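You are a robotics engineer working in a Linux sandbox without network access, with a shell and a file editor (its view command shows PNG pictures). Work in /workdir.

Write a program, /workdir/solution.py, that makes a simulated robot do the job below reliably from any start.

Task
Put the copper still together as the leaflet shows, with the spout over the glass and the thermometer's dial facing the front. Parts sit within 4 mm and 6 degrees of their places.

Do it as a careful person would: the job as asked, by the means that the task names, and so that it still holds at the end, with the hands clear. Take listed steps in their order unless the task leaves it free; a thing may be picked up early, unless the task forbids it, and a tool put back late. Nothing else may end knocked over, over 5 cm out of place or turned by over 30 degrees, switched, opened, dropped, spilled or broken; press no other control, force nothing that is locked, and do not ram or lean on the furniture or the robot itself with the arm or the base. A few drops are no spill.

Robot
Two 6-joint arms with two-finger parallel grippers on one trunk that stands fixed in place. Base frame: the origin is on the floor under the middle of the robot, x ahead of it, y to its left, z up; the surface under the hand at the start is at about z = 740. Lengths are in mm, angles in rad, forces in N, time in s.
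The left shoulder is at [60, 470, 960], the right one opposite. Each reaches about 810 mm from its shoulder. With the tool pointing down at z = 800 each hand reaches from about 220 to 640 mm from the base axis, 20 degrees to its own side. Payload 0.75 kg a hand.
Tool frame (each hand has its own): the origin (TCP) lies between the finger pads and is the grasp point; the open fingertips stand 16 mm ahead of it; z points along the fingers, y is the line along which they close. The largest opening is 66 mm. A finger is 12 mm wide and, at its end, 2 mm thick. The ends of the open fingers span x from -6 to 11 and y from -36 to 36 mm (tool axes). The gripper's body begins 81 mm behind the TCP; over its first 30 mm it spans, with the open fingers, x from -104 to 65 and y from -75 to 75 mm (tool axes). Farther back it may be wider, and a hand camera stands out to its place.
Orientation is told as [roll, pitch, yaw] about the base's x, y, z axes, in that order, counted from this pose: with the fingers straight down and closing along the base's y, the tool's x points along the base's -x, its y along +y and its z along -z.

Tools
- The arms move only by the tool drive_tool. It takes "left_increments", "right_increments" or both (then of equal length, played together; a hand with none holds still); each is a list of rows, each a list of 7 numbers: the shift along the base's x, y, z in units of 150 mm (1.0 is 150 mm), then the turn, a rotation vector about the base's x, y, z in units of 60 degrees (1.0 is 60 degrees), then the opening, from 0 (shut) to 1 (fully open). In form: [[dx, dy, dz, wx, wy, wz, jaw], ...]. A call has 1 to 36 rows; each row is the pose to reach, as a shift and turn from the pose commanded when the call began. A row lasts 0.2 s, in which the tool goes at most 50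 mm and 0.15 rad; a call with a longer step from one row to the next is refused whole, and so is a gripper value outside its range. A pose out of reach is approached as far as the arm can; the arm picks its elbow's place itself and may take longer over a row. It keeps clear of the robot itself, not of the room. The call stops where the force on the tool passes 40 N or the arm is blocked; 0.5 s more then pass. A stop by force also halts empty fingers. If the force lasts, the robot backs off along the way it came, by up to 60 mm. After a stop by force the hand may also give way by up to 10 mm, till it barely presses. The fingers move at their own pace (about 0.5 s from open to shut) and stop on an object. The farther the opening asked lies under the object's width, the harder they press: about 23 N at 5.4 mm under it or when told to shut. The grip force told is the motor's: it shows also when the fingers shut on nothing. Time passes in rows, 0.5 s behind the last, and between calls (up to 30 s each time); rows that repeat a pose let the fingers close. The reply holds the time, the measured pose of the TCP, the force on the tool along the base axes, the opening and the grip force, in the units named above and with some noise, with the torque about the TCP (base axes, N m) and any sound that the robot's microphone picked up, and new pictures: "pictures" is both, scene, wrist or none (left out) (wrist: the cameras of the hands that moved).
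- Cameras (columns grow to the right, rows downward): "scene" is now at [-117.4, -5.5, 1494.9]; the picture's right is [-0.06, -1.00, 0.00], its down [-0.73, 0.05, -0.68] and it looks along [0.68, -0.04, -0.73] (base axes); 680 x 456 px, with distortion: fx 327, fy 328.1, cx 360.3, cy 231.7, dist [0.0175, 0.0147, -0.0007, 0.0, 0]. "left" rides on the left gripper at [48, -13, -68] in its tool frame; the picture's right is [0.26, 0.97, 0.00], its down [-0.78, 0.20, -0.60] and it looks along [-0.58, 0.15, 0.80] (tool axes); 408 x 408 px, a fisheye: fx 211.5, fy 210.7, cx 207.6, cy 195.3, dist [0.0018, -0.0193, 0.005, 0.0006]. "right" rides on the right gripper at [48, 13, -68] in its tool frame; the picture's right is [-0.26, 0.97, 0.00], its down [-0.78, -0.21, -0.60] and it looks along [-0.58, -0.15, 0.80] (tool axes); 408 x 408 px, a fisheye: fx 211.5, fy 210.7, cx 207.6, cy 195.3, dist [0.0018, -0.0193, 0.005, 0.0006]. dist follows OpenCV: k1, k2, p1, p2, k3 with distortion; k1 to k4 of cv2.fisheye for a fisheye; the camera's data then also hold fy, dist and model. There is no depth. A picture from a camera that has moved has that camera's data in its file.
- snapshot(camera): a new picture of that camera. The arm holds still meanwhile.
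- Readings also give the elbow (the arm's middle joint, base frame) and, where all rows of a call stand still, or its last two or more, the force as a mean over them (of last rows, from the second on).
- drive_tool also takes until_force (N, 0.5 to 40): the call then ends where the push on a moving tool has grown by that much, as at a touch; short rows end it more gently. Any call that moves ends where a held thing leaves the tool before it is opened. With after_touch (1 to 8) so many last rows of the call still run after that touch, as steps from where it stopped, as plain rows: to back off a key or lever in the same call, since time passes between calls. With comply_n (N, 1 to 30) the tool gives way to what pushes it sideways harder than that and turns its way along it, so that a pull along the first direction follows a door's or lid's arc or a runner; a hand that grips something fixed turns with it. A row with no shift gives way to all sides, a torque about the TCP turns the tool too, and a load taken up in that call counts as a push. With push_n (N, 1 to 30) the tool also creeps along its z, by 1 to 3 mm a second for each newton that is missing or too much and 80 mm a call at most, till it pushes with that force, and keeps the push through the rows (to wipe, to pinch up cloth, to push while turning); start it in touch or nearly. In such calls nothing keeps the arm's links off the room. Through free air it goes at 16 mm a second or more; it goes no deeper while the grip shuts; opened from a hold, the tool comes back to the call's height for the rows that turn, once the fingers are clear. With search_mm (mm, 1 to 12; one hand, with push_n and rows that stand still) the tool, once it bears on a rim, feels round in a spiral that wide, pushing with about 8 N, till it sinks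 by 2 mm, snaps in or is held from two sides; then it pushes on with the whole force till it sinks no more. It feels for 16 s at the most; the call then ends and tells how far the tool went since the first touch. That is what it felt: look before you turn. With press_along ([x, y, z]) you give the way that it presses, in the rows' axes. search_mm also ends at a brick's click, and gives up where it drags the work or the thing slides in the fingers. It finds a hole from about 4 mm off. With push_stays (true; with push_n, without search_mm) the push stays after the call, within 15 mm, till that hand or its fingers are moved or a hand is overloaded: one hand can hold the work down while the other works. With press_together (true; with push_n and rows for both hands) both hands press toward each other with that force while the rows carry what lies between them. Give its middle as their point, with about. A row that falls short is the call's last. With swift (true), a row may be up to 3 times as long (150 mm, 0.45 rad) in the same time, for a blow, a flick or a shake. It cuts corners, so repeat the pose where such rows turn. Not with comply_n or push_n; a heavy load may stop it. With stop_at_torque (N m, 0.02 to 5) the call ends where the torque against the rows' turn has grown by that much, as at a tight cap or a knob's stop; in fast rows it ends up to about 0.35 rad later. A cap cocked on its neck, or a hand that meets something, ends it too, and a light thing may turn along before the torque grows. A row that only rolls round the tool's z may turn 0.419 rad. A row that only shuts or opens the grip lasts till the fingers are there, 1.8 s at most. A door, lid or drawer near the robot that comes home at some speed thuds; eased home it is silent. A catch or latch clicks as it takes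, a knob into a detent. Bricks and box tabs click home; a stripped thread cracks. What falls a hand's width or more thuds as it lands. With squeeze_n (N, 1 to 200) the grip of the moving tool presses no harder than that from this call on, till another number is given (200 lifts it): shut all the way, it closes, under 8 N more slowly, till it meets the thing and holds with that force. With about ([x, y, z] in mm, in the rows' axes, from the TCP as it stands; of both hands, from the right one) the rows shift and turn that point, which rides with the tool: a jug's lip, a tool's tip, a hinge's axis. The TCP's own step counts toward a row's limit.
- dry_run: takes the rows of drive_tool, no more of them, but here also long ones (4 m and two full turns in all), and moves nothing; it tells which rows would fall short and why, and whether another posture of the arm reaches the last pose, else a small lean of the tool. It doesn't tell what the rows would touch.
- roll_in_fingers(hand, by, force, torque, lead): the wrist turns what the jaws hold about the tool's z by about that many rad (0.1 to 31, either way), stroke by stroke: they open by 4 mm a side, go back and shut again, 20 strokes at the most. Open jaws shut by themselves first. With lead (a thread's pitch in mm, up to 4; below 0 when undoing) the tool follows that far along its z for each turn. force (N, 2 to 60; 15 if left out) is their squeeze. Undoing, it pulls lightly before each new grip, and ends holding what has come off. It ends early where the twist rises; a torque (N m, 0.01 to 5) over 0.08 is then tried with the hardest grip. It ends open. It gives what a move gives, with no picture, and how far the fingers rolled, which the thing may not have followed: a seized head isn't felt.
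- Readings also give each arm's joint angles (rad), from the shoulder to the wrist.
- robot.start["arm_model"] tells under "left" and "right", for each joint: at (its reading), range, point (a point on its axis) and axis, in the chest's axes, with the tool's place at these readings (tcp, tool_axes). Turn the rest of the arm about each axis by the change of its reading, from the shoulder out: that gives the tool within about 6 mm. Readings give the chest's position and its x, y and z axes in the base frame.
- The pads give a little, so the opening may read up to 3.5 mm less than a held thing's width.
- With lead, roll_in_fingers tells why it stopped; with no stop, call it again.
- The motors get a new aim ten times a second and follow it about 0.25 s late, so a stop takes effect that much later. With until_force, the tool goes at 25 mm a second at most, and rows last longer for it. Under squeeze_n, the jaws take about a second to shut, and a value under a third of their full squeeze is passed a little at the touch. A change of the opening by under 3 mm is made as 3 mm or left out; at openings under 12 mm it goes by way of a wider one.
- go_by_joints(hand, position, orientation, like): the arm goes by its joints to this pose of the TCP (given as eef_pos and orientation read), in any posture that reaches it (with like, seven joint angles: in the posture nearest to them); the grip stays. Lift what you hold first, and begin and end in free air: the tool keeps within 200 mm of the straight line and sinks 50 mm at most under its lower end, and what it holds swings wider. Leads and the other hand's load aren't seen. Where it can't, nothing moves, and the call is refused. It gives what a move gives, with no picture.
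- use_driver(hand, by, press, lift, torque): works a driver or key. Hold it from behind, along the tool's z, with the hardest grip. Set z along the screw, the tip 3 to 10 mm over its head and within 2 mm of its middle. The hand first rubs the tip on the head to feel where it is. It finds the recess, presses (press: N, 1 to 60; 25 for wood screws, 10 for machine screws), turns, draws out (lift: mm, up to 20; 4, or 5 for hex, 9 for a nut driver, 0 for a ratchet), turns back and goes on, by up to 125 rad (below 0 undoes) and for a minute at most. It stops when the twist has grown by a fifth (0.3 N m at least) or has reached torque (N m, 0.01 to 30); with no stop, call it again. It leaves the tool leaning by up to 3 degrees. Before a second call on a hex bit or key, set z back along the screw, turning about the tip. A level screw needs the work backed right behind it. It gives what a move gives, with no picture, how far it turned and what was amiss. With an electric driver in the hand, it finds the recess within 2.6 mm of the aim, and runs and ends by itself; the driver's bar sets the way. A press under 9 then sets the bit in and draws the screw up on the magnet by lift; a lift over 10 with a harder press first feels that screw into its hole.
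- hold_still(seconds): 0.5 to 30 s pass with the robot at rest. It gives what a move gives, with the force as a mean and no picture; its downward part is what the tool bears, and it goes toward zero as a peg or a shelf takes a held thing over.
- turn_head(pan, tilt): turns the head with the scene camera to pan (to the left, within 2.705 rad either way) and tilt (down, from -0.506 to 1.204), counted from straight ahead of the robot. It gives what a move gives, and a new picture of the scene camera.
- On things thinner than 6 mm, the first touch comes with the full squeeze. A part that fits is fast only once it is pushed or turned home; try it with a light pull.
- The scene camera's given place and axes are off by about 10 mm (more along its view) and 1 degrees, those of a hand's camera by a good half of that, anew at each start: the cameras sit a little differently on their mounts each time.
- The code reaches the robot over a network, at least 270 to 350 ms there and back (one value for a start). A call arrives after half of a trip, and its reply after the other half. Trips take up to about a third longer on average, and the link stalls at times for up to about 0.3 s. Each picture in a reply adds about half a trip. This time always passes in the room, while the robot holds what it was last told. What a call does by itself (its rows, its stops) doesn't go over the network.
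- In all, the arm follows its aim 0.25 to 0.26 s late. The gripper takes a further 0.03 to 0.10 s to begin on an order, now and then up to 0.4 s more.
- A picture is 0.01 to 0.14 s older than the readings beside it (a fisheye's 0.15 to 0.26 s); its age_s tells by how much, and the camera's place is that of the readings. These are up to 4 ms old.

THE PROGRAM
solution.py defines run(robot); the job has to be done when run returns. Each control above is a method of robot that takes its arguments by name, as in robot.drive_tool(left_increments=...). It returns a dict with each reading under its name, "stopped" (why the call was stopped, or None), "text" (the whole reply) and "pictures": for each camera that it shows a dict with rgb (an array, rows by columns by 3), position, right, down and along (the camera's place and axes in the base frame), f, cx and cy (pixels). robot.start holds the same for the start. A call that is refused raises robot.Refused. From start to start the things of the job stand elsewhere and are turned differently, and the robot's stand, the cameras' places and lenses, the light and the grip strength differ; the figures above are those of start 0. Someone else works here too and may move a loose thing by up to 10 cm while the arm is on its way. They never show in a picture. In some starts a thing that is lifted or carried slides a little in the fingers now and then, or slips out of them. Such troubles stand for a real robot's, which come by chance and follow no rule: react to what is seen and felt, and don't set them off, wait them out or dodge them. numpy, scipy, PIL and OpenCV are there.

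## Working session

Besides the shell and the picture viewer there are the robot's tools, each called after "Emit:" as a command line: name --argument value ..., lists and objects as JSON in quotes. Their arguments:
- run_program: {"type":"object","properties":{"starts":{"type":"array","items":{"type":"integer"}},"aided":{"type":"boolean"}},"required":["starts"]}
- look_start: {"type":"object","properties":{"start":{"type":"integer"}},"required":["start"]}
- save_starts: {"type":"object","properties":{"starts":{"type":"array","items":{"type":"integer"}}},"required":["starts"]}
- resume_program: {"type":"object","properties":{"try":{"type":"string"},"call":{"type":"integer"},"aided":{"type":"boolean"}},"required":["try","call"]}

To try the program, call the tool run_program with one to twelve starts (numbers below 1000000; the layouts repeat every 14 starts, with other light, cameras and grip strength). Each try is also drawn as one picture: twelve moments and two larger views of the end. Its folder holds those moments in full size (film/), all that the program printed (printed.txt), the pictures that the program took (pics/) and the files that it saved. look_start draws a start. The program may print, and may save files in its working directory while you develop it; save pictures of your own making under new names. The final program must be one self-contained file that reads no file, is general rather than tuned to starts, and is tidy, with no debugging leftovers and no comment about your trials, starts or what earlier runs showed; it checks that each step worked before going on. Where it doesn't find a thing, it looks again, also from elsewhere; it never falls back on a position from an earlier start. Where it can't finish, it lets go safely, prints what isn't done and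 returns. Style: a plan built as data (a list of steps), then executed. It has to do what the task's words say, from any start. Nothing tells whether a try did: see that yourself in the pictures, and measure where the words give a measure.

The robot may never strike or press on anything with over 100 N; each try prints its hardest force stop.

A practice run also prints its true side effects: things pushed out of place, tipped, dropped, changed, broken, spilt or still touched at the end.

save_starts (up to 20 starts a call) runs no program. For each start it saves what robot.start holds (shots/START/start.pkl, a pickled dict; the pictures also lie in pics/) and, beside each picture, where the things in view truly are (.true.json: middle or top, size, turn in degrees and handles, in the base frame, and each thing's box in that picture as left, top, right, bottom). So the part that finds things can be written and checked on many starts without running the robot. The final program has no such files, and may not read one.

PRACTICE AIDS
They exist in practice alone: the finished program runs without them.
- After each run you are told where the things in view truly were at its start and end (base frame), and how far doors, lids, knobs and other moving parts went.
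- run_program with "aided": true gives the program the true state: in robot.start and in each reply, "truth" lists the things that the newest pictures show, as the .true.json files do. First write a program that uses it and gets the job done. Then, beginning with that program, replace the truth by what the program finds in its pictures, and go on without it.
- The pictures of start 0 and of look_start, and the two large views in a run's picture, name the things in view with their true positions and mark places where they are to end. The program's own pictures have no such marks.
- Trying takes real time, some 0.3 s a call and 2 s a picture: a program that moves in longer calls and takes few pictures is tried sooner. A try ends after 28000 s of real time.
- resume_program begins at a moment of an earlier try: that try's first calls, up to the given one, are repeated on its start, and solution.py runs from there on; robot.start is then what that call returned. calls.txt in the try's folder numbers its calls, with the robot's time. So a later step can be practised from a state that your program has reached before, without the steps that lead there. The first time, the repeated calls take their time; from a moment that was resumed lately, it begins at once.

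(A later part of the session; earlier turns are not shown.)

```bash
cd /workdir; wc -l dev/[a-z]_*.py; ls
```

```text
   127 dev/a_geo.py
   237 dev/b_mesh.py
   147 dev/c_pic.py
   216 dev/d_parts.py
   160 dev/e_arm.py
   139 dev/f_track.py
   161 dev/g_find.py
   385 dev/h_world.py
   281 dev/i_plan.py
   363 dev/j_act.py
   131 dev/k_run.py
  2347 total
dev
pics
runs
shots
solution.py
start0
```

```bash
cd /workdir/dev; cat h_world.py
```

```text
# ---------------------------------------------------------------- what the robot knows

ROUGH, SEEN, SURE = range(3)  # how well a part's pose is known
DIAL_MARKS = 0.06  # unevenness of the light on a face from which it counts as the dial
PERCHES = {"pipe": pose((-27.5, 0, 12)), "thermometer": pose((94, 0, 46.5))}  # in the holder
WELL = pose((-40, 0, 116))  # the thermometer's place in the pipe


def on_table(part, place, shift, turn):
    """Covariance of a part's pose when it may lie anywhere near, but flat on the table."""
    spin = 0 if part.symmetry == ROUND and place[2, 2] > 0.99 else turn
    to_own = transfer(pose(rot=place[:3, :3].T))
    return to_own @ variance((shift, shift, 0.3), (0.2, 0.2, spin)) @ to_own.T


class World:
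    """The arms, the cameras and the parts, with their poses kept up to date from pictures."""

    def __init__(self, robot):
        self.robot, self.frames = robot, Frames()
        self.arms = {hand: Arm(robot, hand) for hand in HANDS}
        self.mounts, self.synced, self.trust = {}, {}, {}
        self.table, self.picture, self.touched = None, None, set()
        self.shunned = {hand: [] for hand in HANDS}  # poses of each gripper at which something went wrong
        self.album, self.lead, self.dial_odds = [], 0.0, 0.0  # the views of the thermometer, and what they tell
        self.frames.put("scene camera", None, np.eye(4), variance((8, 8, 12), 1.0))
        for hand, arm in self.arms.items():
            chain = [(f"{hand} stand", variance(6, 0.6))]
            chain += [(f"{hand} joint {k}", variance(0, 2.2 * np.eye(3)[axis])) for k, (_, axis) in enumerate(JOINTS)]
            chain += [(f"{hand} flange", variance(3, 1.5)), (hand, SWAY), (f"{hand} camera", MOUNT)]
            for (name, cov), parent in zip(chain, [None] + [name for name, _ in chain]):
                self.frames.put(name, parent, np.eye(4), cov)
            self.mounts[hand] = inverse(arm.tool) @ Picture(robot.start["pictures"][hand]).told
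            self.frames.given[f"{hand} stand"] = pose(SHOULDER[hand])
            self.frames.given[f"{hand} flange"] = pose(FINGERS_AT + (0, 0, WRIST_TO_TCP))
            self.frames.given[f"{hand} camera"] = pose(-FINGERS_AT) @ self.mounts[hand]
            self.synced[hand] = arm.joints
            self.sync(hand)

    def place(self, name):
        return self.frames.place(name)

    def parts(self):
        return [name for name in KIT if name in self.trust]

    def centre(self, name):
        return carry(self.place(name), KIT[name].shape.centre)

    def lowest(self, name):
        return carry(self.place(name), KIT[name].coarse)[:, 2].min()

    def held(self, hand):
        return next((name for name in self.parts() if self.frames.parent[name] == hand), None)

    def sync(self, hand):
        joints = self.arms[hand].joints
        self.frames.fade(hand, np.exp(-np.abs(joints - self.synced[hand]).max() / 0.4), SWAY)
        self.synced[hand] = joints
        for k, angle in enumerate(joints):
            self.frames.given[f"{hand} joint {k}"] = link(k, angle)

    def calibration(self, hand):
        """What lies before and behind the nominal arm, and the offsets of its joints."""
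        own = self.frames.own
        before = self.place(f"{hand} stand") @ pose(-SHOULDER[hand])
        behind = pose(FINGERS_AT) @ own[f"{hand} flange"] @ own[hand]
        return before, behind, np.array([rot_log(own[f"{hand} joint {k}"][:3, :3]).sum() for k in range(6)])

    def joints_for(self, hand, grippers):
        before, behind, offsets = self.calibration(hand)
        return joints_for(hand, inverse(before) @ grippers @ inverse(behind)) - offsets

    def grippers_at(self, hand, path):
        before, behind, offsets = self.calibration(hand)
        return before @ tool_at(hand, path + offsets) @ behind

    def shape(self, name):
        return jaws(round(4 * self.arms[name].width) / 4) if name in HANDS else KIT[name].shape

    def bodies(self, eye, but=None):
        """The posed shapes that may show in a camera."""
        bodies = [(self.shape(name), self.place(name)) for name in (*self.parts(), *HANDS) if name != but]
        return bodies + [(PLATFORM, np.eye(4))] + [(PALM, self.place(hand)) for hand in HANDS if eye != f"{hand} camera"]

    def obstacles(self, but=None):
        things = [(KIT[name].shape, self.place(name)) for name in self.parts() if name != but]
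        return things + [(PLATFORM, np.eye(4))]

    def snapshot(self, camera):
        reply = self.robot.snapshot(camera=camera)
        picture = Picture(reply["pictures"][camera])
        picture.eye, picture.seen, picture.missed, self.picture = f"{camera} camera", {}, set(), picture
        if camera in HANDS:
            self.arms[camera].joints = joints_for(camera, picture.told @ inverse(self.mounts[camera]))
            self.sync(camera)
        else:
            self.frames.given[picture.eye] = picture.told
        dev_shot(self, picture, reply)  # DEV
        return picture

    def fit(self, picture, name, looseness=0.0, start=None):
        cov = self.frames.spread(name, picture.eye) + looseness
        others = self.bodies(picture.eye, name)
        return Fit(picture, self.place(picture.eye), self.shape(name), others, self.place(name), cov, start)

    def accept(self, picture, name, fit):
        dev_fit(self, picture, name, fit)  # DEV
        self.frames.update(name, picture.eye, inverse(self.place(picture.eye)) @ fit.place, fit.weight, fit.pull)
        picture.seen[name] = fit
        if name == "thermometer" and picture.fisheye:
            self.read_dial(picture)

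    def track(self, picture, name, may_jump=False):
        """Corrects a pose from the picture, and notes in it whether the thing showed where it was expected."""
        fit, held = self.fit(picture, name), self.frames.parent[name] in HANDS
        if may_jump and (held or fit.support < 0.55 or fit.surprise > MOST_SURPRISE):
            jump = variance(4, 6) if KIT[name].pinches else on_table(KIT[name], self.place(name), 5, 3)
            loose = self.fit(picture, name, jump)
            if loose.support > max(fit.support + (0.08 if held else 0.15), FIRM_SUPPORT) or fit.surprise > MOST_SURPRISE:
                note("      jump", name, f"{fit.support:.2f} {fit.surprise:.1f} -> {loose.support:.2f}", untwist(inverse(self.place(name)) @ loose.place) / (1, 1, 1, DEG, DEG, DEG))  # DEV
                self.frames.loosen(name, jump)
                fit = loose
        if fit.support > GOOD_SUPPORT and fit.surprise < MOST_SURPRISE:
            spun = may_jump and KIT[name].axis and (held or KIT[name].telltale) and self.spin(picture, name, fit)
            return self.accept(picture, name, spun or fit)
        dev_miss(self, picture, name, fit)  # DEV
        if fit.count > (20 if held else 80) and picture.fisheye and not POOR_SUPPORT < fit.support <= GOOD_SUPPORT:
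            picture.missed.add(name)

    def track_fingers(self, picture, hand):
        """Learns from the fingers in a picture where the camera sits on its hand."""
        fit = self.fit(picture, hand)
        if fit.support < FINGER_SUPPORT:
            starts = [self.place(hand) @ pose(shift) for shift in itertools.product((-11, 0, 11), repeat=3)]
            loose = max((self.fit(picture, hand, MOUNT, start) for start in starts), key=lambda trial: trial.support)
            note("      fingers", f"{fit.support:.2f} -> {loose.support:.2f}", untwist(inverse(self.place(hand)) @ loose.place)[:3])  # DEV
            if loose.support > max(fit.support + 0.2, FINGER_SUPPORT):
                self.frames.loosen(f"{hand} camera", MOUNT)
                fit = loose
        if fit.support > FINGER_SUPPORT and fit.surprise < MOST_SURPRISE:
            self.accept(picture, hand, fit)

    def spin(self, picture, name, fit):
        """Looks for the spout, handles or stem of a part of which only the body shows; returns a better fit, if there is one."""
        axis, camera, others = KIT[name].axis, self.place(picture.eye), self.bodies(picture.eye, name)
        if fit.turn_votes[axis] > TURN_VOTES:
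            return None
        about = np.eye(3)[axis]
        best = max((Fit(picture, camera, KIT[name].shape, others, fit.place @ pose(rot=rot_exp(a * about)), variance(0.3, 0.4 + 3.6 * about))
                    for a in np.arange(-48, 49, 8) * DEG), key=lambda trial: trial.turn_votes[axis])
        if DEVS["verbose"]: note("      spin?", name, f"{fit.turn_votes[axis]:.1f} -> {best.turn_votes[axis]:.1f}", untwist(inverse(self.place(name)) @ best.place)[3:] / DEG)  # DEV
        if best.turn_votes[axis] < max(fit.turn_votes[axis] + 5, TURN_VOTES) or best.support < fit.support - 0.03:
            return None
        note("      spin", name, f"{fit.turn_votes[axis]:.1f} -> {best.turn_votes[axis]:.1f}", untwist(inverse(self.place(name)) @ best.place) / (1, 1, 1, DEG, DEG, DEG))  # DEV
        self.frames.loosen(name, variance(0, 30 * about))
        return best

    def swing(self, picture, name):
        """Looks for a held part that has swung round between the fingers."""
        hand = self.frames.parent[name]
        pinch, camera, others = self.place(hand) @ pose((0, 0, FINGERTIP - 6)), self.place(picture.eye), self.bodies(picture.eye, name)
        places = [pinch @ pose(rot=rot_y(a)) @ inverse(pinch) @ self.place(name) for a in np.arange(-108, 109, 12) * DEG]
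        fit = max((Fit(picture, camera, KIT[name].shape, others, place, variance(5, 6)) for place in places),
                  key=lambda fit: fit.support * min(fit.count, 60))
        note("      swing", name, f"{fit.support:.2f}", untwist(inverse(self.place(name)) @ fit.place) / (1, 1, 1, DEG, DEG, DEG))  # DEV
        if fit.support > FIRM_SUPPORT:
            self.frames.put(name, hand, inverse(self.place(hand)) @ fit.place, variance(5, 6))
            self.accept(picture, name, fit)
            picture.missed.discard(name)

    def perch(self, name):
        """The place that the holder has for a part, if any."""
        return self.place("holder") @ PERCHES[name] if name in PERCHES and "holder" in self.trust else None

    def stacked(self, name):
        """Whether a part sits on the base, or is the base with parts on it."""
        return any(self.frames.parent[other] == "base" for other in (self.parts() if name == "base" else [name]))

    def possible(self, name, place):
        """Whether the table or the holder can bear a part in this pose. The leaflet faces the robot; a laden base isn't turned round."""
        if name == "leaflet":
            return place[0, 0] > 0.5
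        if name == "base" and self.stacked(name):
            return gap(place, self.place(name))[1] < 90 * DEG
        if self.perch(name) is None:
            return True
        if carry(place, KIT[name].cloud)[:, 2].min() > TABLE_Z + 6:
            return np.linalg.norm((self.perch(name) - place)[:2, 3]) < 22
        return np.any(np.abs(carry(inverse(self.place("holder")), place[:3, 3]))[:2] > (117, 32))

    def search(self, picture, name, area, rests, loose, refuted):
        """The likeliest pose of a part in the area: its merit, the pose before the fit, its covariance and the fit."""
        part, camera, others = KIT[name], self.place(picture.eye), self.bodies(picture.eye, name)
        search = Search(picture, camera, others, self.table, part, area, carry(rests[0], part.shape.centre)[2])
        found = [(score, place) for score, place in search.candidates(rests, 3 if loose else 6, refuted)
                 if loose or self.possible(name, place)]
        top = max([score for score, _ in found], default=0)

        def examine(place):
            cov = variance(15, 12) if loose else on_table(part, place, 30, 15)
            self.frames.put("guess", None, place, cov)
            fit = Fit(picture, camera, part.shape, others, place, self.frames.spread("guess", picture.eye), place)
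            merit = fit.support + (0.4 if picture.fisheye else 1.0) * search.slide(fit.place, 0)[0] / top
            dev_trial(name, merit, place, fit)  # DEV
            return merit, place, cov, fit

        trials = [examine(place) for score, place in found[:20 if loose else 10] if score > max(0.3 * top, 0)]
        if trials and part.symmetry != ROUND and part.pinches and not loose:
            _, place, _, fit = max(trials, key=lambda trial: trial[0])
            for _, spun in search.spins(fit.place):
                trials.append(examine(pose((*spun[:2, 3], place[2, 3]), rot_z(heading(spun @ inverse(place))) @ place[:3, :3])))
        return max(trials, key=lambda trial: trial[0], default=None)

    def search_faint(self, picture, area, refuted):
        """Like `search`, for the thermometer, whose edges only stand out over several pictures."""
        part, picture.camera, picture.others = KIT["thermometer"], self.place(picture.eye), self.bodies(picture.eye, "thermometer")
        self.album = [*self.album[-5:], picture]
        charts = [Chart(view, view.camera, view.others, self.table, area, TABLE_Z + 12, 3) for view in self.album]
        spots = charts[0].spots(sum(chart.roundness(view) for chart, view in zip(charts, self.album)), 17, 6, refuted)
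        starts = [shifted(part.rests[k], (*spot, 0)) for spot in spots for k in (0, 1, 3)]
        hosts = {"holder": PERCHES["thermometer"], "thermometer": np.eye(4)} | ({"pipe": WELL} if "thermometer" in self.touched else {})
        starts += [self.place(name) @ local for name, local in hosts.items() if self.trust.get(name)]
        place, count, rival = poll(self.album, part, starts or part.rests[:1], self.obstacles("thermometer"))
        self.lead, cov = count - rival, variance(2, 5) if "thermometer" in self.touched else on_table(part, place, 2, 8)
        self.frames.put("guess", None, place, cov)
        note(f"      poll {len(self.album)} views {count:.0f}/{rival:.0f}", err("thermometer", place))  # DEV
        return count, place, cov, Fit(picture, picture.camera, part.shape, picture.others, place, self.frames.spread("guess", picture.eye), place)

    def find(self, picture, name, centre=None, reach=0.0, refuted=()):
        """Searches the table, or the area round `centre`, for a part and tracks it; tells whether it showed."""
        part, area = KIT[name], self.table if centre is None else centre[:2] + np.array([[-reach], [reach]])
        aloft, faint = centre is not None and centre[2] > TABLE_Z + 75 and name in self.touched, name == "thermometer"
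        if faint:
            best = self.search_faint(picture, area, refuted)
        else:
            perched = [shifted(part.rests[0], PERCHES[name][:3, 3] * UP)] if self.perch(name) is not None else []
            rests = part.rests if name in self.touched else part.rests[:1]
            best = None if aloft else self.search(picture, name, area, rests + perched, False, refuted)
        if name in self.touched and part.pinches and (best is None or best[3].support < (0.5 if faint else 0.8)):
            rests = [shifted(rest, UP * (centre[2] - carry(rest, part.shape.centre)[2] if aloft else 6)) for rest in part.tumbles]
            other = self.search(picture, name, area, rests, True, refuted)
            if best is None or other and other[3].support > best[3].support + 0.1 and other[3].votes > best[3].votes:
                best = other
        if best is None or best[3].support < (GOOD_SUPPORT if faint else FIRM_SUPPORT if picture.fisheye else GOOD_SUPPORT / 3):
            return False
        _, place, cov, fit = best
        alike = part.likest(fit.place, self.place(name)) if name in self.trust else None
        near = alike is not None and np.all(np.less(gap(alike, self.place(name)), (6, 20 * DEG) if faint else (40, 30 * DEG)))
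        again = self.fit(picture, name, start=alike) if near else not fit.shows_turn and picture.seen.get(name)
        if not (again and again.surprise < MOST_SURPRISE and again.support > fit.support - (0.15 if faint or not near else 0.04)):
            self.forget(name)
            self.frames.put(name, None, place, cov)
            self.accept(picture, name, fit)
        elif name not in picture.seen:
            self.accept(picture, name, again)
        self.trust[name] = max(self.trust.get(name, ROUGH), SEEN if picture.fisheye else ROUGH)
        return True

    def turn_shows(self, name):
        part, fit = KIT[name], self.picture.seen.get(name)
        return bool(fit) and (part.symmetry == ROUND or fit.shows_turn and not (part.telltale and fit.turn_votes[part.axis] < TURN_VOTES))

    def settled(self, name):
        """Whether the newest picture leaves no doubt about which way a part is turned."""
        turns = np.diag(self.frames.spread(name, self.picture.eye))[3:5 if KIT[name].symmetry == ROUND else 6]
        if name == "thermometer":
            plain = self.dial_odds > 1 and (self.frames.parent[name] or len(self.album) > (2 if self.lead > 6 else 4))
            turns = turns[2:] if self.frames.parent[name] else turns
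        else:
            plain = self.turn_shows(name)
        return plain and turns.max() < ((1.5 if self.frames.parent[name] else 4) * DEG) ** 2

    def roofed(self, name):
        """Whether a part stands under the pot, where it hardly shows and can't get away."""
        if name not in ("burner", "trivet") or self.frames.parent[name] != "base" or not self.trust.get("pot"):
            return False
        over = self.place("pot")[:3, 3] - self.place(name)[:3, 3]
        return np.hypot(*over[:2]) < 20 and over[2] > 30

    def doubt(self, *names, level=SEEN):
        for name in names:
            if name in self.trust and not self.roofed(name):
                self.trust[name] = min(self.trust[name], SEEN if self.frames.parent[name] else level)

    def doubt_near(self, point, reach):
        near = [name for name in self.parts() if name != "leaflet" and self.frames.parent[name] not in HANDS
                and np.linalg.norm((self.centre(name) - point)[:2]) < reach + KIT[name].shape.radius]
        self.doubt(*near)
        self.touched.update(near)

    def forget(self, name):
        self.trust.pop(name, None)
        if name == "thermometer":
            self.dial_odds = 0.0

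    def drop(self, name):
        """Reckons with a part having fallen from where it was last known to be."""
        below = self.centre(name) * (1, 1, 0)
        self.forget(name)
        self.frames.put(name, None, shifted(KIT[name].rests[0], below), variance(100, 90))
        self.trust[name] = ROUGH
        self.doubt_near(below, 120)

    def jostle(self, *names):
        """Allows for these things having shifted a little at a touch."""
        for name in set(names):
            self.frames.loosen(name, variance(0.3, 0.3) if KIT[name].pinches else on_table(KIT[name], self.place(name), 0.5, 0.2) / 2)

    def pin_stem(self):
        """Turns the estimate of a thermometer that stands in the well about its middle, till the stem is in the well too."""
        if not (self.trust.get("thermometer") and self.trust.get("pipe")):
            return
        middle, foot = carry(self.frames.between("thermometer", "pipe"), (0, 0, 0)), carry(WELL, (0, 0, -29))
        turn = turn_onto(UP, -carry(self.frames.between("pipe", "thermometer"), foot))
        if np.abs(middle - WELL[:3, 3]).max() < 5 and turn[2, 2] > np.cos(14 * DEG):
            self.frames.own["thermometer"] = self.frames.own["thermometer"] @ pose(rot=turn)

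    def read_dial(self, picture):
        """Tells the thermometer's dial from its plain back by the marks on it, and turns the estimate to suit."""
        camera, place = self.place(picture.eye), self.place("thermometer")
        eye = carry(inverse(place), camera[:3, 3])
        x, z = np.mgrid[-13:13.1, -13:13.1].reshape(2, -1)
        face = np.c_[x, np.full(len(x), 5.6 * np.sign(eye[1])), z][np.hypot(x, z) < 13.2]
        pixels, rays = picture.project(carry(inverse(camera) @ place, face)), carry(place, face) - camera[:3, 3]
        depth = cast_all(self.bodies(picture.eye, "thermometer"), camera[:3, 3], unit(rays))[0]
        shown = picture.inside(pixels) & (depth > np.linalg.norm(rays, axis=1))
        size = shown.mean() * abs(unit(eye)[1]) * (150 / np.linalg.norm(eye)) ** 2
        if shown.mean() < 0.9 or abs(unit(eye)[1]) < 0.35 or size < 0.25:
            return
        light = np.log(picture.sample(pixels[shown])[:, 1] + 14)
        trend = np.c_[face[shown], face[shown] ** 2]
        marks = np.std(light - trend @ np.linalg.lstsq(trend, light, rcond=None)[0])
        self.dial_odds += np.clip(2 * np.log(marks / DIAL_MARKS), -1.5, 1.5) * -np.sign(eye[1])
        note(f"      dial marks {marks:.3f} size {size:.2f} side {np.sign(eye[1])} odds {self.dial_odds:.1f}", dev_side(self, picture))  # DEV
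        if self.dial_odds < 0:
            self.frames.respin("thermometer", pose(rot=rot_z(np.pi)))
            self.dial_odds *= -1

    def prominence(self, picture, name):
        """How large a part shows in a picture, roughly."""
        points = carry(self.frames.between(name, picture.eye), KIT[name].coarse)
        shown = picture.inside(picture.project(points), 12).mean()
        return shown, np.sqrt(shown) * KIT[name].shape.radius / np.linalg.norm(points, axis=1).mean()

    def look(self, hand, *focus):
        """Takes a picture with a hand's camera and corrects all that shows in it; returns the names of those things.
        The things in `focus` may have jumped, but of those that sit on the base only the first."""
        picture, held = self.snapshot(hand), self.held(hand)
        if held:
            self.frames.loosen(held, variance(0.3, 0.4))
            self.track(picture, held, True)
            if held not in picture.seen:
                self.swing(picture, held)
        else:
            self.track_fingers(picture, hand)
        sizes = {name: self.prominence(picture, name) for name in self.parts() if name not in ("leaflet", held)}
        for name in sorted(sizes, key=lambda name: -sizes[name][1]):
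            shown, size = sizes[name]
            if self.trust[name] > ROUGH and (size > 0.09 or name in focus):
                self.track(picture, name, name in (focus[:1] if self.frames.parent[name] == "base" else focus))
                if name in picture.missed and (shown > 0.9 or name in focus):
                    self.doubt(name)
            elif name not in (*self.touched, *focus, "thermometer") and shown > (0.85 if KIT[name].pinches else 0.55) and size > 0.12:
                self.find(picture, name, self.centre(name), 60)
        self.pin_stem()
        dev_looked(self, picture, picture.seen, focus)  # DEV
        return picture.seen

    def overview(self, names, refuted=()):
        """Roughly places these parts from a picture of the whole table; returns those that showed."""
        picture = self.snapshot("scene")
        if self.table is None:
            self.table = table_corners(picture, self.place(picture.eye))
        for name in self.parts():
            if self.trust[name] == SURE and self.frames.parent[name] not in HANDS:
                self.track(picture, name)
        found = []
        for name in names:
            perch = None if name in self.touched or refuted else self.perch(name)
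            if self.find(picture, name, None if perch is None else perch[:3, 3], 40, refuted):
                found.append(name)
        dev_looked(self, picture, picture.seen, list(names))  # DEV
        return found
```

```bash
cd /workdir/dev; cat i_plan.py k_run.py
```

```text
# ---------------------------------------------------------------- planning

APPROACH, HOVER = 35.0, 25.0  # free way behind a grip, and over a part's entry into its place
PRESS = 3.0  # how far below its place a part is aimed
REST = 1.0  # the same for a loose part that is about to be let go
REGRIP_COST, TIGHT_COST = 3.5, 6.0
CLEARANCE, LOW_CARRY, SAFE_HEIGHT = 30.0, 35.0, 135.0  # on the way: from things; a load and an empty hand over the table


class Station:
    """A place for a part: a pose in the frame `parent`, shifted so that its mates meet.
    A mate is a point of the part, another part and the point on that one. `entry` is how deep the part sinks in.
    A part that stands `loose` in its hole is best set down in a narrow grip."""

    def __init__(self, parent, local, entry=0.0, mates=(), loose=False, cost=0.0):
        self.parent, self.local, self.entry, self.mates, self.loose, self.cost = parent, local, entry, mates, loose, cost
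        self.near = [other for other in (parent, *(other for _, other, _ in mates)) if other]

    def turned(self, angle, cost=0.0):
        return Station(self.parent, self.local @ pose(rot=rot_z(angle)), self.entry, self.mates, self.loose, cost)

    def drawback(self, width):
        return self.cost + REGRIP_COST * self.loose * (width > 20)

    def miss(self, world, place):
        """How far a part in this pose is off sideways and upward, where it is off most."""
        points = [point for point, _, _ in self.mates] + [(0, 0, 0)] * (self.loose or not self.mates)
        apart = carry(place, points) - carry(self.place(world), points)
        return np.linalg.norm(apart[:, :2], axis=1).max(), apart[:, 2].max()

    def place(self, world):
        place = world.place(self.parent) @ self.local
        if not self.mates:
            return place
        own = np.array([point for point, _, _ in self.mates], float)
        theirs = np.array([carry(world.place(other), point) for _, other, point in self.mates])
        if len(own) == 2:
            place = pose(place[:3, 3], turn_onto(place[:3, :3] @ (own[1] - own[0]), theirs[1] - theirs[0]) @ place[:3, :3])
        return shifted(place, np.mean(theirs - carry(place, own), 0))


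def room_at(points, pad, obstacles):
    """The least free room round each set of points."""
    room = np.minimum((2 * (points[..., 2] - TABLE_Z) - pad).min(-1), FAR)
    low, high = points.min(-2) - np.max(pad), points.max(-2) + np.max(pad)
    for shape, place in obstacles:
        corners = carry(place, shape.faces.reshape(-1, 3))
        near = np.all((low < corners.max(0) + FAR) & (high > corners.min(0) - FAR), -1)
        if near.any():
            room[near] = np.minimum(room[near], (shape.distance(carry(inverse(place), points[near])) - pad).min(-1))
    return room


def arm_room(hand, joints, clouds, pad, obstacles):
    return np.minimum(room_at(clouds, pad, obstacles), room_at(limbs_at(hand, joints), LIMB_RADIUS, obstacles))


def pose_costs(world, hand, grippers, openings, obstacles, moves=(), margin=2.5):
    """How awkward each gripper pose is; the arm also has to reach the poses that `moves` make of them."""
    tilt = np.arccos(np.clip(-grippers[:, 2, 2], -1, 1))
    costs, least = np.full(len(grippers), np.inf), margin - 2
    some = np.flatnonzero(tilt < (85 - 2 * margin) * DEG)
    joints = np.array([world.joints_for(hand, poses) for poses in (grippers[some], *(move(grippers[some]) for move in moves))])
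    costs[some] = (tilt[some] / (50 * DEG)) ** 2 + strain(joints, least / 100).max(0)
    costs[some] += TIGHT_COST * np.isinf(strain(joints, margin / 100)).max(0)
    costs[some[np.ptp(joints, axis=0).max(-1) > 1]] = np.inf
    for place in world.shunned[hand]:
        far, turn = np.linalg.norm(stray(place, grippers).reshape(-1, 2, 3), axis=2).T
        costs += 2.5 * (far < 70) * np.maximum(1 - turn / (40 * DEG), 0)
    for opening in np.unique(openings):
        chosen = np.isfinite(costs[some]) & (openings[some] == opening)
        points, pad = gripper_points(opening)
        room = arm_room(hand, joints[0, chosen], carry_all(grippers[some[chosen]], points), pad, obstacles)
        costs[some[chosen]] += np.where(room > least, 2 * np.maximum(1 - room / 16, 0) ** 2 + TIGHT_COST * (room < margin), np.inf)
    return costs


def backed(grippers, by=APPROACH):
    return grippers @ pose((0, 0, -by))


class Moves:
    """The cheapest way to bring a part to one of its goals, setting it down for a new grip where that helps."""

    def __init__(self, world, name, goals=(), stopovers=list):
        self.world, self.name, self.goals, self.stopovers = world, name, list(goals), stopovers
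        self.obstacles = world.obstacles(name)
        self.grips, self.widths, self.drawbacks, self.blind = KIT[name].grips

    def costs(self, hand, grippers, openings, entry, margin=2.5):
        return pose_costs(self.world, hand, grippers, openings, self.obstacles,
                          (backed, lambda poses: shifted(poses, (0, 0, entry + HOVER))), margin)

    def grip_costs(self, place, slack, entry):
        return np.array([self.costs(hand, place @ self.grips, opening_for(self.widths, slack), entry) for hand in HANDS])

    def station_costs(self, stations):
        costs = [self.grip_costs(station.place(self.world), LEAVING, station.entry) + 3 * self.blind * (station.entry > 0)
                 + station.drawback(self.widths) for station in stations]
        return np.reshape(costs, (-1, len(HANDS), len(self.grips)))

    def direct(self):
        """What it costs to end the move, for each hand and grip."""
        return self.station_costs(self.goals).min(0, initial=np.inf)

    def detours(self):
        """The stopovers, the cost of going on from each, and the cost of each hand and grip when they may be used."""
        stations, onward = self.stopovers(), self.direct
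        costs = self.station_costs(stations)
        for _ in range(4):
            values = (costs + onward + self.drawbacks).min((1, 2)) + REGRIP_COST
            onward = np.minimum(onward, (costs + values[:, None, None]).min(0, initial=np.inf))
        return stations, values, onward

    def start_costs(self):
        """The turns that the closing fingers may give the part, and for each what it costs to take it by each hand and grip."""
        place = self.world.place(self.name)
        swivels = KIT[self.name].swivels if self.world.frames.parent[self.name] is None and abs(place[2, 1]) < 0.7 else [0.0]
        return swivels, np.array([self.grip_costs(swivelled(place, a), TAKING, 12.0) + 25 * a * a + self.drawbacks for a in swivels])

    def first_grip(self):
        """The hand, its grip, the part's width there and how far the fingers turn the part; None if there is no way."""
        swivels, start = self.start_costs()
        totals = start + self.direct
        if totals.min() > start.min() + REGRIP_COST:
            totals = start + self.detours[2]
        swivel, hand, index = np.unravel_index(np.argmin(totals), totals.shape)
        note(f"  plan {self.name}: {HANDS[hand]} cost {totals.min():.1f} (direct {(start + self.direct).min():.1f}) width {self.widths[index]} swivel {swivels[swivel] / DEG:.0f} tilt {np.arccos(-(self.world.place(self.name) @ self.grips[index])[2, 2]) / DEG:.0f}")  # DEV
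        return (HANDS[hand], self.grips[index], self.widths[index], swivels[swivel]) if np.isfinite(totals.min()) else None

    def blocker(self):
        """A part on the table whose removal would give room for a grip."""
        world = self.world
        for other in sorted(world.parts(), key=lambda other: np.linalg.norm(world.centre(other) - world.centre(self.name))):
            if other != self.name and KIT[other].pinches and world.frames.parent[other] is None:
                trial = Moves(world, self.name, self.goals, self.stopovers)
                trial.obstacles = [thing for thing in self.obstacles if thing[0] is not KIT[other].shape]
                if np.isfinite(trial.start_costs()[1]).sum() > np.isfinite(self.start_costs()[1]).sum() and trial.first_grip():
                    return other
        return None

    def twist(self, goal):
        """The grip that turns the part best toward the goal without lifting it, and the stations that it passes."""
        place = self.world.place(self.name)
        turn = wrap(heading(place) - heading(goal.place(self.world)))
        turns = np.linspace(turn, 0, int(abs(turn) / (14 * DEG)) + 2)
        stations = [goal.turned(angle) for angle in turns]
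        costs = np.maximum.accumulate([self.grip_costs(station.place(self.world), TAKING, -HOVER) for station in stations])
        totals = (costs + self.drawbacks + 3 * self.blind + goal.drawback(self.widths) + (REGRIP_COST * (turns != 0) + 8 * np.abs(turns))[:, None, None])[1:]
        last, hand, index = np.unravel_index(np.argmin(totals), totals.shape)
        note(f"  plan twist {self.name}: {HANDS[hand]} cost {totals.min():.1f} width {self.widths[index]} from {turn / DEG:.0f} to {turns[last + 1] / DEG:.0f}")  # DEV
        return ((HANDS[hand], self.grips[index], self.widths[index], 0.0), stations[:last + 2]) if np.isfinite(totals.min()) else None

    def destination(self, hand):
        """Where to take the part, now that the hand holds it; None if this grip fits nowhere."""
        grip, opening = self.world.frames.between(hand, self.name), opening_for([self.world.arms[hand].width], LEAVING)

        def costs(stations):
            return np.array([self.costs(hand, (station.place(self.world) @ grip)[None], opening, station.entry, 1.5)[0]
                             + station.drawback(self.world.arms[hand].width) for station in stations])

        stations, totals = self.goals, costs(self.goals)
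        if totals.min(initial=np.inf) > REGRIP_COST + 1.5:
            extra, values, _ = self.detours
            stations, totals = stations + extra, np.r_[totals, costs(extra) + np.minimum(values, 50)]
        return stations[np.argmin(totals)] if np.isfinite(totals.min(initial=np.inf)) else None


def free_spots(world, name):
    """Points on the table with room for the part, and how cramped a hand is over each."""
    part, obstacles = KIT[name], world.obstacles(name)
    spots = np.array([(x, y, TABLE_Z) for x in range(280, 601, 20) for y in range(-440, 441, 20)])
    reach, ring = np.linalg.norm(part.cloud - part.shape.centre, axis=1).max() + 10, np.arange(16) * np.pi / 8
    disc = np.array([around(a, share * reach, z) for a in ring for share in (0.3, 0.65, 1) for z in (20, 50)])
    spots = spots[room_at(spots[:, None] + disc, 0, obstacles) > 15]
    cone = np.array([around(a, radius, z) for a in ring for radius, z in ((50, 40), (60, 110), (120, 110), (140, 200))])
    return spots, FAR - room_at(spots[:, None] + cone, 0, obstacles)


def table_stations(world, name, shun=None):
    """Free places on the table for both hands and for each, far from the part `shun`, with the part turned every way."""
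    part, chosen, stations = KIT[name], [], []
    spots, cramp = free_spots(world, name)
    left, right = (np.maximum(np.linalg.norm(spots - SHOULDER[hand], axis=1), 470) for hand in HANDS)
    for far in (left, right, *[np.maximum(left, right)] * 5, left, right):
        fit = [spot for spot in spots[np.argsort(far + (3 if len(chosen) % 2 else 1.5) * cramp)]
               if all(np.linalg.norm(spot - other) > 85 for other in chosen)
               and (shun is None or np.linalg.norm(spot - world.centre(shun)) > 260)]
        chosen += fit[:1]
    rests, down = {"pipe": part.rests[1:], "thermometer": part.rests[1:2]}.get(name, part.rests), -world.place(name)[2, :3]
    if name not in PERCHES and world.frames.parent[name] is None and all(abs(rest[2, 2] + down[2]) > 0.2 for rest in rests):
        rests = [*rests, part.resting(down)]
    for spot, rest in itertools.product(chosen, rests):
        for turn in part.turns(rest, 30):
            place = pose(rot=rot_z(turn)) @ rest
            stations.append(Station(None, shifted(place, (*(spot - carry(place, part.shape.centre))[:2], 0)), cost=2.0 * (rest[2, 2] < 0.9)))
    if name == "pipe" and world.trust.get("holder") == SURE:
        stations.append(Station("holder", PERCHES[name], 12))
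    return stations


def drawn_in(world, hand, grippers, stretch=590.0):
    """Joint angles for these poses, each drawn in till the wrist is within `stretch` of the shoulder."""
    before, behind, _ = world.calibration(hand)
    tools = inverse(before) @ grippers @ inverse(behind)
    wrist = tools[..., :3, 3] - WRIST_TO_TCP * tools[..., :3, 2] - SHOULDER[hand]
    excess = np.linalg.norm(wrist[..., :2], axis=-1) - np.sqrt(np.maximum(stretch ** 2 - wrist[..., 2] ** 2, 0))
    grippers = grippers.copy()
    grippers[..., :2, 3] -= unit(wrist[..., :2]) * np.maximum(excess, 0)[..., None]
    return world.joints_for(hand, grippers)


def within_reach(world, hand, gripper):
    joints = np.clip(world.joints_for(hand, gripper), JOINT_LOW - 0.04, JOINT_HIGH + 0.04)
    return np.all(np.less(gap(world.grippers_at(hand, joints), gripper), (3, 3 * DEG)))


def route(world, hand, goal):
    """A joint path to the goal that passes over everything, with a load level and as low as it can; None if there is none."""
    arm, held = world.arms[hand], world.held(hand)
    points, pad = gripper_points(float(round(arm.width)))
    if held:
        load = carry(world.frames.between(held, hand), KIT[held].coarse)
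        points, pad = np.r_[points, load], np.r_[pad, np.full(len(load), 2.0)]

    def rooms(joints):
        return arm_room(hand, joints, carry_all(world.grippers_at(hand, joints), points), pad, world.obstacles(held))

    legs = int(np.abs(goal - arm.joints) @ (4, 3, 3, 1.3, 1.3, 1.5 if held else 0.6)) + 1
    line = np.linspace(arm.joints, goal, 3 * legs + 1)
    grippers = world.grippers_at(hand, line)
    for gripper, up in zip(grippers if held else (), np.linspace(*grippers[[0, -1], 2, :3], len(line))):
        gripper[:3, :3] = turn_onto(gripper[:3, :3] @ up, UP) @ gripper[:3, :3]
    clouds, level = carry_all(grippers, points), grippers[:, 2, 3]
    along = np.r_[0, np.cumsum(np.linalg.norm(np.diff(clouds[..., :2], axis=0), axis=2).max(1))]
    away = np.array([along, along[-1] - along])
    wanted = np.minimum((rooms(line[[0, -1]])[:, None] + 0.25 * away).min(0), CLEARANCE) - 1

    def at_heights(heights):
        places = np.repeat(grippers[:, None], heights.shape[1], 1)
        places[..., 2, 3] = heights
        joints = line[:, None] + wrap(drawn_in(world, hand, places) - line[:, None])
        return np.clip(joints, JOINT_LOW, JOINT_HIGH), np.isinf(strain(joints))

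    floor = level + TABLE_Z + (LOW_CARRY if held else SAFE_HEIGHT) - clouds[..., 2].min(1)
    floor = np.minimum(floor, (level[[0, -1], None] + away).min(0))
    floor = floor if held else np.maximum(floor, level)
    floor[[0, -1]] = level[[0, -1]]
    heights = floor[:, None] + np.arange(0, 380, 20)
    joints, beyond = at_heights(heights)
    room = rooms(joints.reshape(-1, 6)).reshape(heights.shape)
    tight = (room < wanted[:, None]) | (beyond & (heights < level[:, None]))
    need = np.max(np.where(tight, heights + 20, floor[:, None]), 1)
    if np.any(room[:, -1] < 4) or np.any(room[-1, heights[-1] < need[-2:].max()] < min(3, wanted[-1])):
        return None
    rises = np.r_[0, [need[k:k + 4].max() for k in range(0, 3 * legs, 3)], 0]
    return [*at_heights(np.repeat(np.maximum(rises[:-1], rises[1:]), 3)[:len(line), None])[0][::3, 0], goal]


VIEWS = np.array([place for place, *_ in bar_pinches((0, 0, 0), UP, 0, FINGERTIP) if place[2, 2] < -0.5])


def viewpoints(world, point, distance, floor, tried=(), facing=()):
    """Hands and their poses, that high over the table, for a look at the point from a new side or from one of those `facing`."""
    options = []
    for hand, more in itertools.product(HANDS, (0, 40, 90, 160)):
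        grippers = shifted(backed(VIEWS, distance + more), point)
        costs = pose_costs(world, hand, grippers, np.full(len(VIEWS), MAX_OPENING), world.obstacles(), margin=12) + more / 80
        costs[grippers[:, 2, 3] < TABLE_Z + floor] = np.inf
        sights = unit(carry_all(grippers, LENS_AT[None])[:, 0] - point)
        for eye in tried:
            costs += 3 * np.exp((sights @ unit(eye - point) - 1) / 0.12)
        if len(facing):
            costs += 8 * np.maximum(0.65 - (sights @ np.transpose(facing)).max(1), 0)
        costs += 0.15 * np.abs(world.joints_for(hand, grippers) - world.arms[hand].joints).sum(1)
        options += [(costs[k], hand, grippers[k]) for k in np.argsort(costs)[:12:4] if np.isfinite(costs[k])]
    return [option[1:] for option in sorted(options, key=lambda option: option[0])]


# ---------------------------------------------------------------- the job

MOST_ATTEMPTS = 16
MOST_OFF, MOST_ASKEW = 3.5, 5 * DEG


class Survey:
    text = "find the base and the parts"

    @staticmethod
    def done(worker):
        return worker.world.table is not None

    @staticmethod
    def attempt(worker):
        worker.survey()


class Seat:
    """One step of the leaflet: a part, its place on the base, the turns of it that are as good,
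    and the part that covers it later."""

    def __init__(self, name, at, entry, turns=1, mates=(), loose=False, under=None):
        self.name, self.text, self.under = name, f"put the {name} in its place", under
        self.needed = [name, "base", *(other for _, other, _ in mates)]
        station = Station("base", pose(at), entry, mates, loose)
        self.goals = [station.turned(k * 2 * np.pi / turns) for k in range(turns)]

    def done(self, worker):
        world = worker.world
        if any(world.trust.get(name) != SURE for name in self.needed) or world.frames.parent[self.name] in HANDS:
            return False
        place, goal = world.frames.between(self.name, "base"), self.goals[0]
        sideways, high = goal.miss(world, world.place(self.name))
        tilt, turn = np.arccos(min(place[2, 2], 1)), wrap(heading(place), 2 * np.pi / len(self.goals)) * (len(self.goals) < ROUND)
        dev_check(self.name, f"{sideways:.1f} {high:.1f} mm tilt {tilt / DEG:.1f} turn {turn / DEG:.1f}")  # DEV
        patience = max(worker.seatings[self.name] - 1 - 2 * goal.loose, 0)
        if goal.loose:
            apart = np.hypot(*(world.frames.between(self.name, "pipe") - WELL)[:2, 3])
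            dev_check("lean", f"apart {apart:.2f}")  # DEV
            return max(sideways, abs(high)) < MOST_OFF and apart < 1.8 + 0.4 * patience and abs(turn) < (3 + 0.4 * patience) * DEG
        most_turn = MOST_ASKEW if self.topmost(world) is not self else min((3 + 0.7 * patience) * DEG, MOST_ASKEW)
        return max(sideways, abs(high)) < MOST_OFF and tilt < MOST_ASKEW and abs(turn) < most_turn or world.roofed(self.name)

    def topmost(self, world):
        """The step whose part has to come off before this one's can be moved; this step if none."""
        above = next((step for step in PLAN if isinstance(step, Seat) and step.name == self.under), None)
        if above and above.name in world.trust and above.goals[0].miss(world, world.place(above.name))[0] < 25:
            return above.topmost(world)
        return self

    def attempt(self, worker):
        world = worker.world
        if world.frames.parent.get(self.name) == "base" and self.name not in worker.confirmed:
            world.doubt(self.name)
        if self.name not in map(world.held, HANDS) or any(world.trust.get(name) != SURE for name in self.needed):
            worker.put_away()
            worker.account(*self.needed)
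            if next_step(worker) is not self:
                return
        top, goal = self.topmost(world), self.goals[0]
        if top is not self:
            worker.bring(top.name, table_stations(world, top.name))
        elif goal.loose and world.frames.parent[self.name] not in HANDS and max(goal.miss(world, world.place(self.name))) < MOST_OFF + 2:
            worker.turn_in_place(self.name, goal)
        else:
            turned = [goal.turned(a, REGRIP_COST + abs(a)) for a in np.arange(-150, 181, 30) * DEG if goal.loose and a]
            worker.bring(self.name, self.goals + turned, lambda: table_stations(world, self.name))


class Inspect:
    text = "check the whole still"

    @staticmethod
    def done(worker):
        return worker.inspected

    @staticmethod
    def attempt(worker):
        world, tried = worker.world, []
        for point, distance in (((-85, 0, 90), 170), ((90, 0, 70), 170), ((-40, 0, 240), 130)):
            hand = worker.view(carry(world.place("base"), point), distance, tried, np.outer((1, -1), world.place("base")[:3, 1]))
            if hand:
                world.look(hand)
        worker.inspected = True


PLAN = [
    Survey,
    Seat("burner", (-85, 0, 16.3), 4, ROUND, under="trivet"),
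    Seat("trivet", (-85, 0, 8.2), 8, 3, under="pot"),
    Seat("pot", (-85, 0, 58), 8, 2, [((0, 0, 0), "trivet", (0, 0, 50))], under="head"),
    Seat("head", (-85, 0, 134), 12, ROUND, [((0, 0, 11.6), "pot", (0, 0, 87.6))], under="pipe"),
    Seat("glass", (131.3, 0, 16.3), 4, ROUND, under="bucket"),
    Seat("bucket", (55.1, 0, 72.6), 6, under="pipe"),
    Seat("pipe", (-15, 0, 164), 12, 1, [((-PIN_X, 0, 48.2), "head", (0, 0, 77.9)), ((PIN_X, 0, 12.2), "bucket", (0, 0, 103.6))],
         under="thermometer"),
    Seat("thermometer", (-55, 0, 280), 13, 1, [((0, 0, -20.8), "pipe", (-40, 0, 95.4))], loose=True),
    Inspect,
]


def next_step(worker):
    return next((step for step in PLAN if not step.done(worker)), None)


def run(robot):
    worker = Worker(robot)
    worker = dev_resume(worker)  # DEV
    attempts = dict.fromkeys(PLAN, 0)
    while step := next_step(worker):
        if attempts[step] == MOST_ATTEMPTS:
            break
        attempts[step] += 1
        dev_checkpoint(worker, step)  # DEV
        try:
            step.attempt(worker)
        except (Hitch, robot.Refused) as hitch:
            note("HITCH", hitch)  # DEV
            worker.take_note()
            print(f"While trying to {step.text}: {hitch}")
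    for action in (worker.put_away, lambda: worker.park(*HANDS)):
        try:
            action()
        except (Hitch, robot.Refused) as hitch:
            print(hitch)
    for step in PLAN:
        if not step.done(worker):
            print("Not done:", step.text)
```

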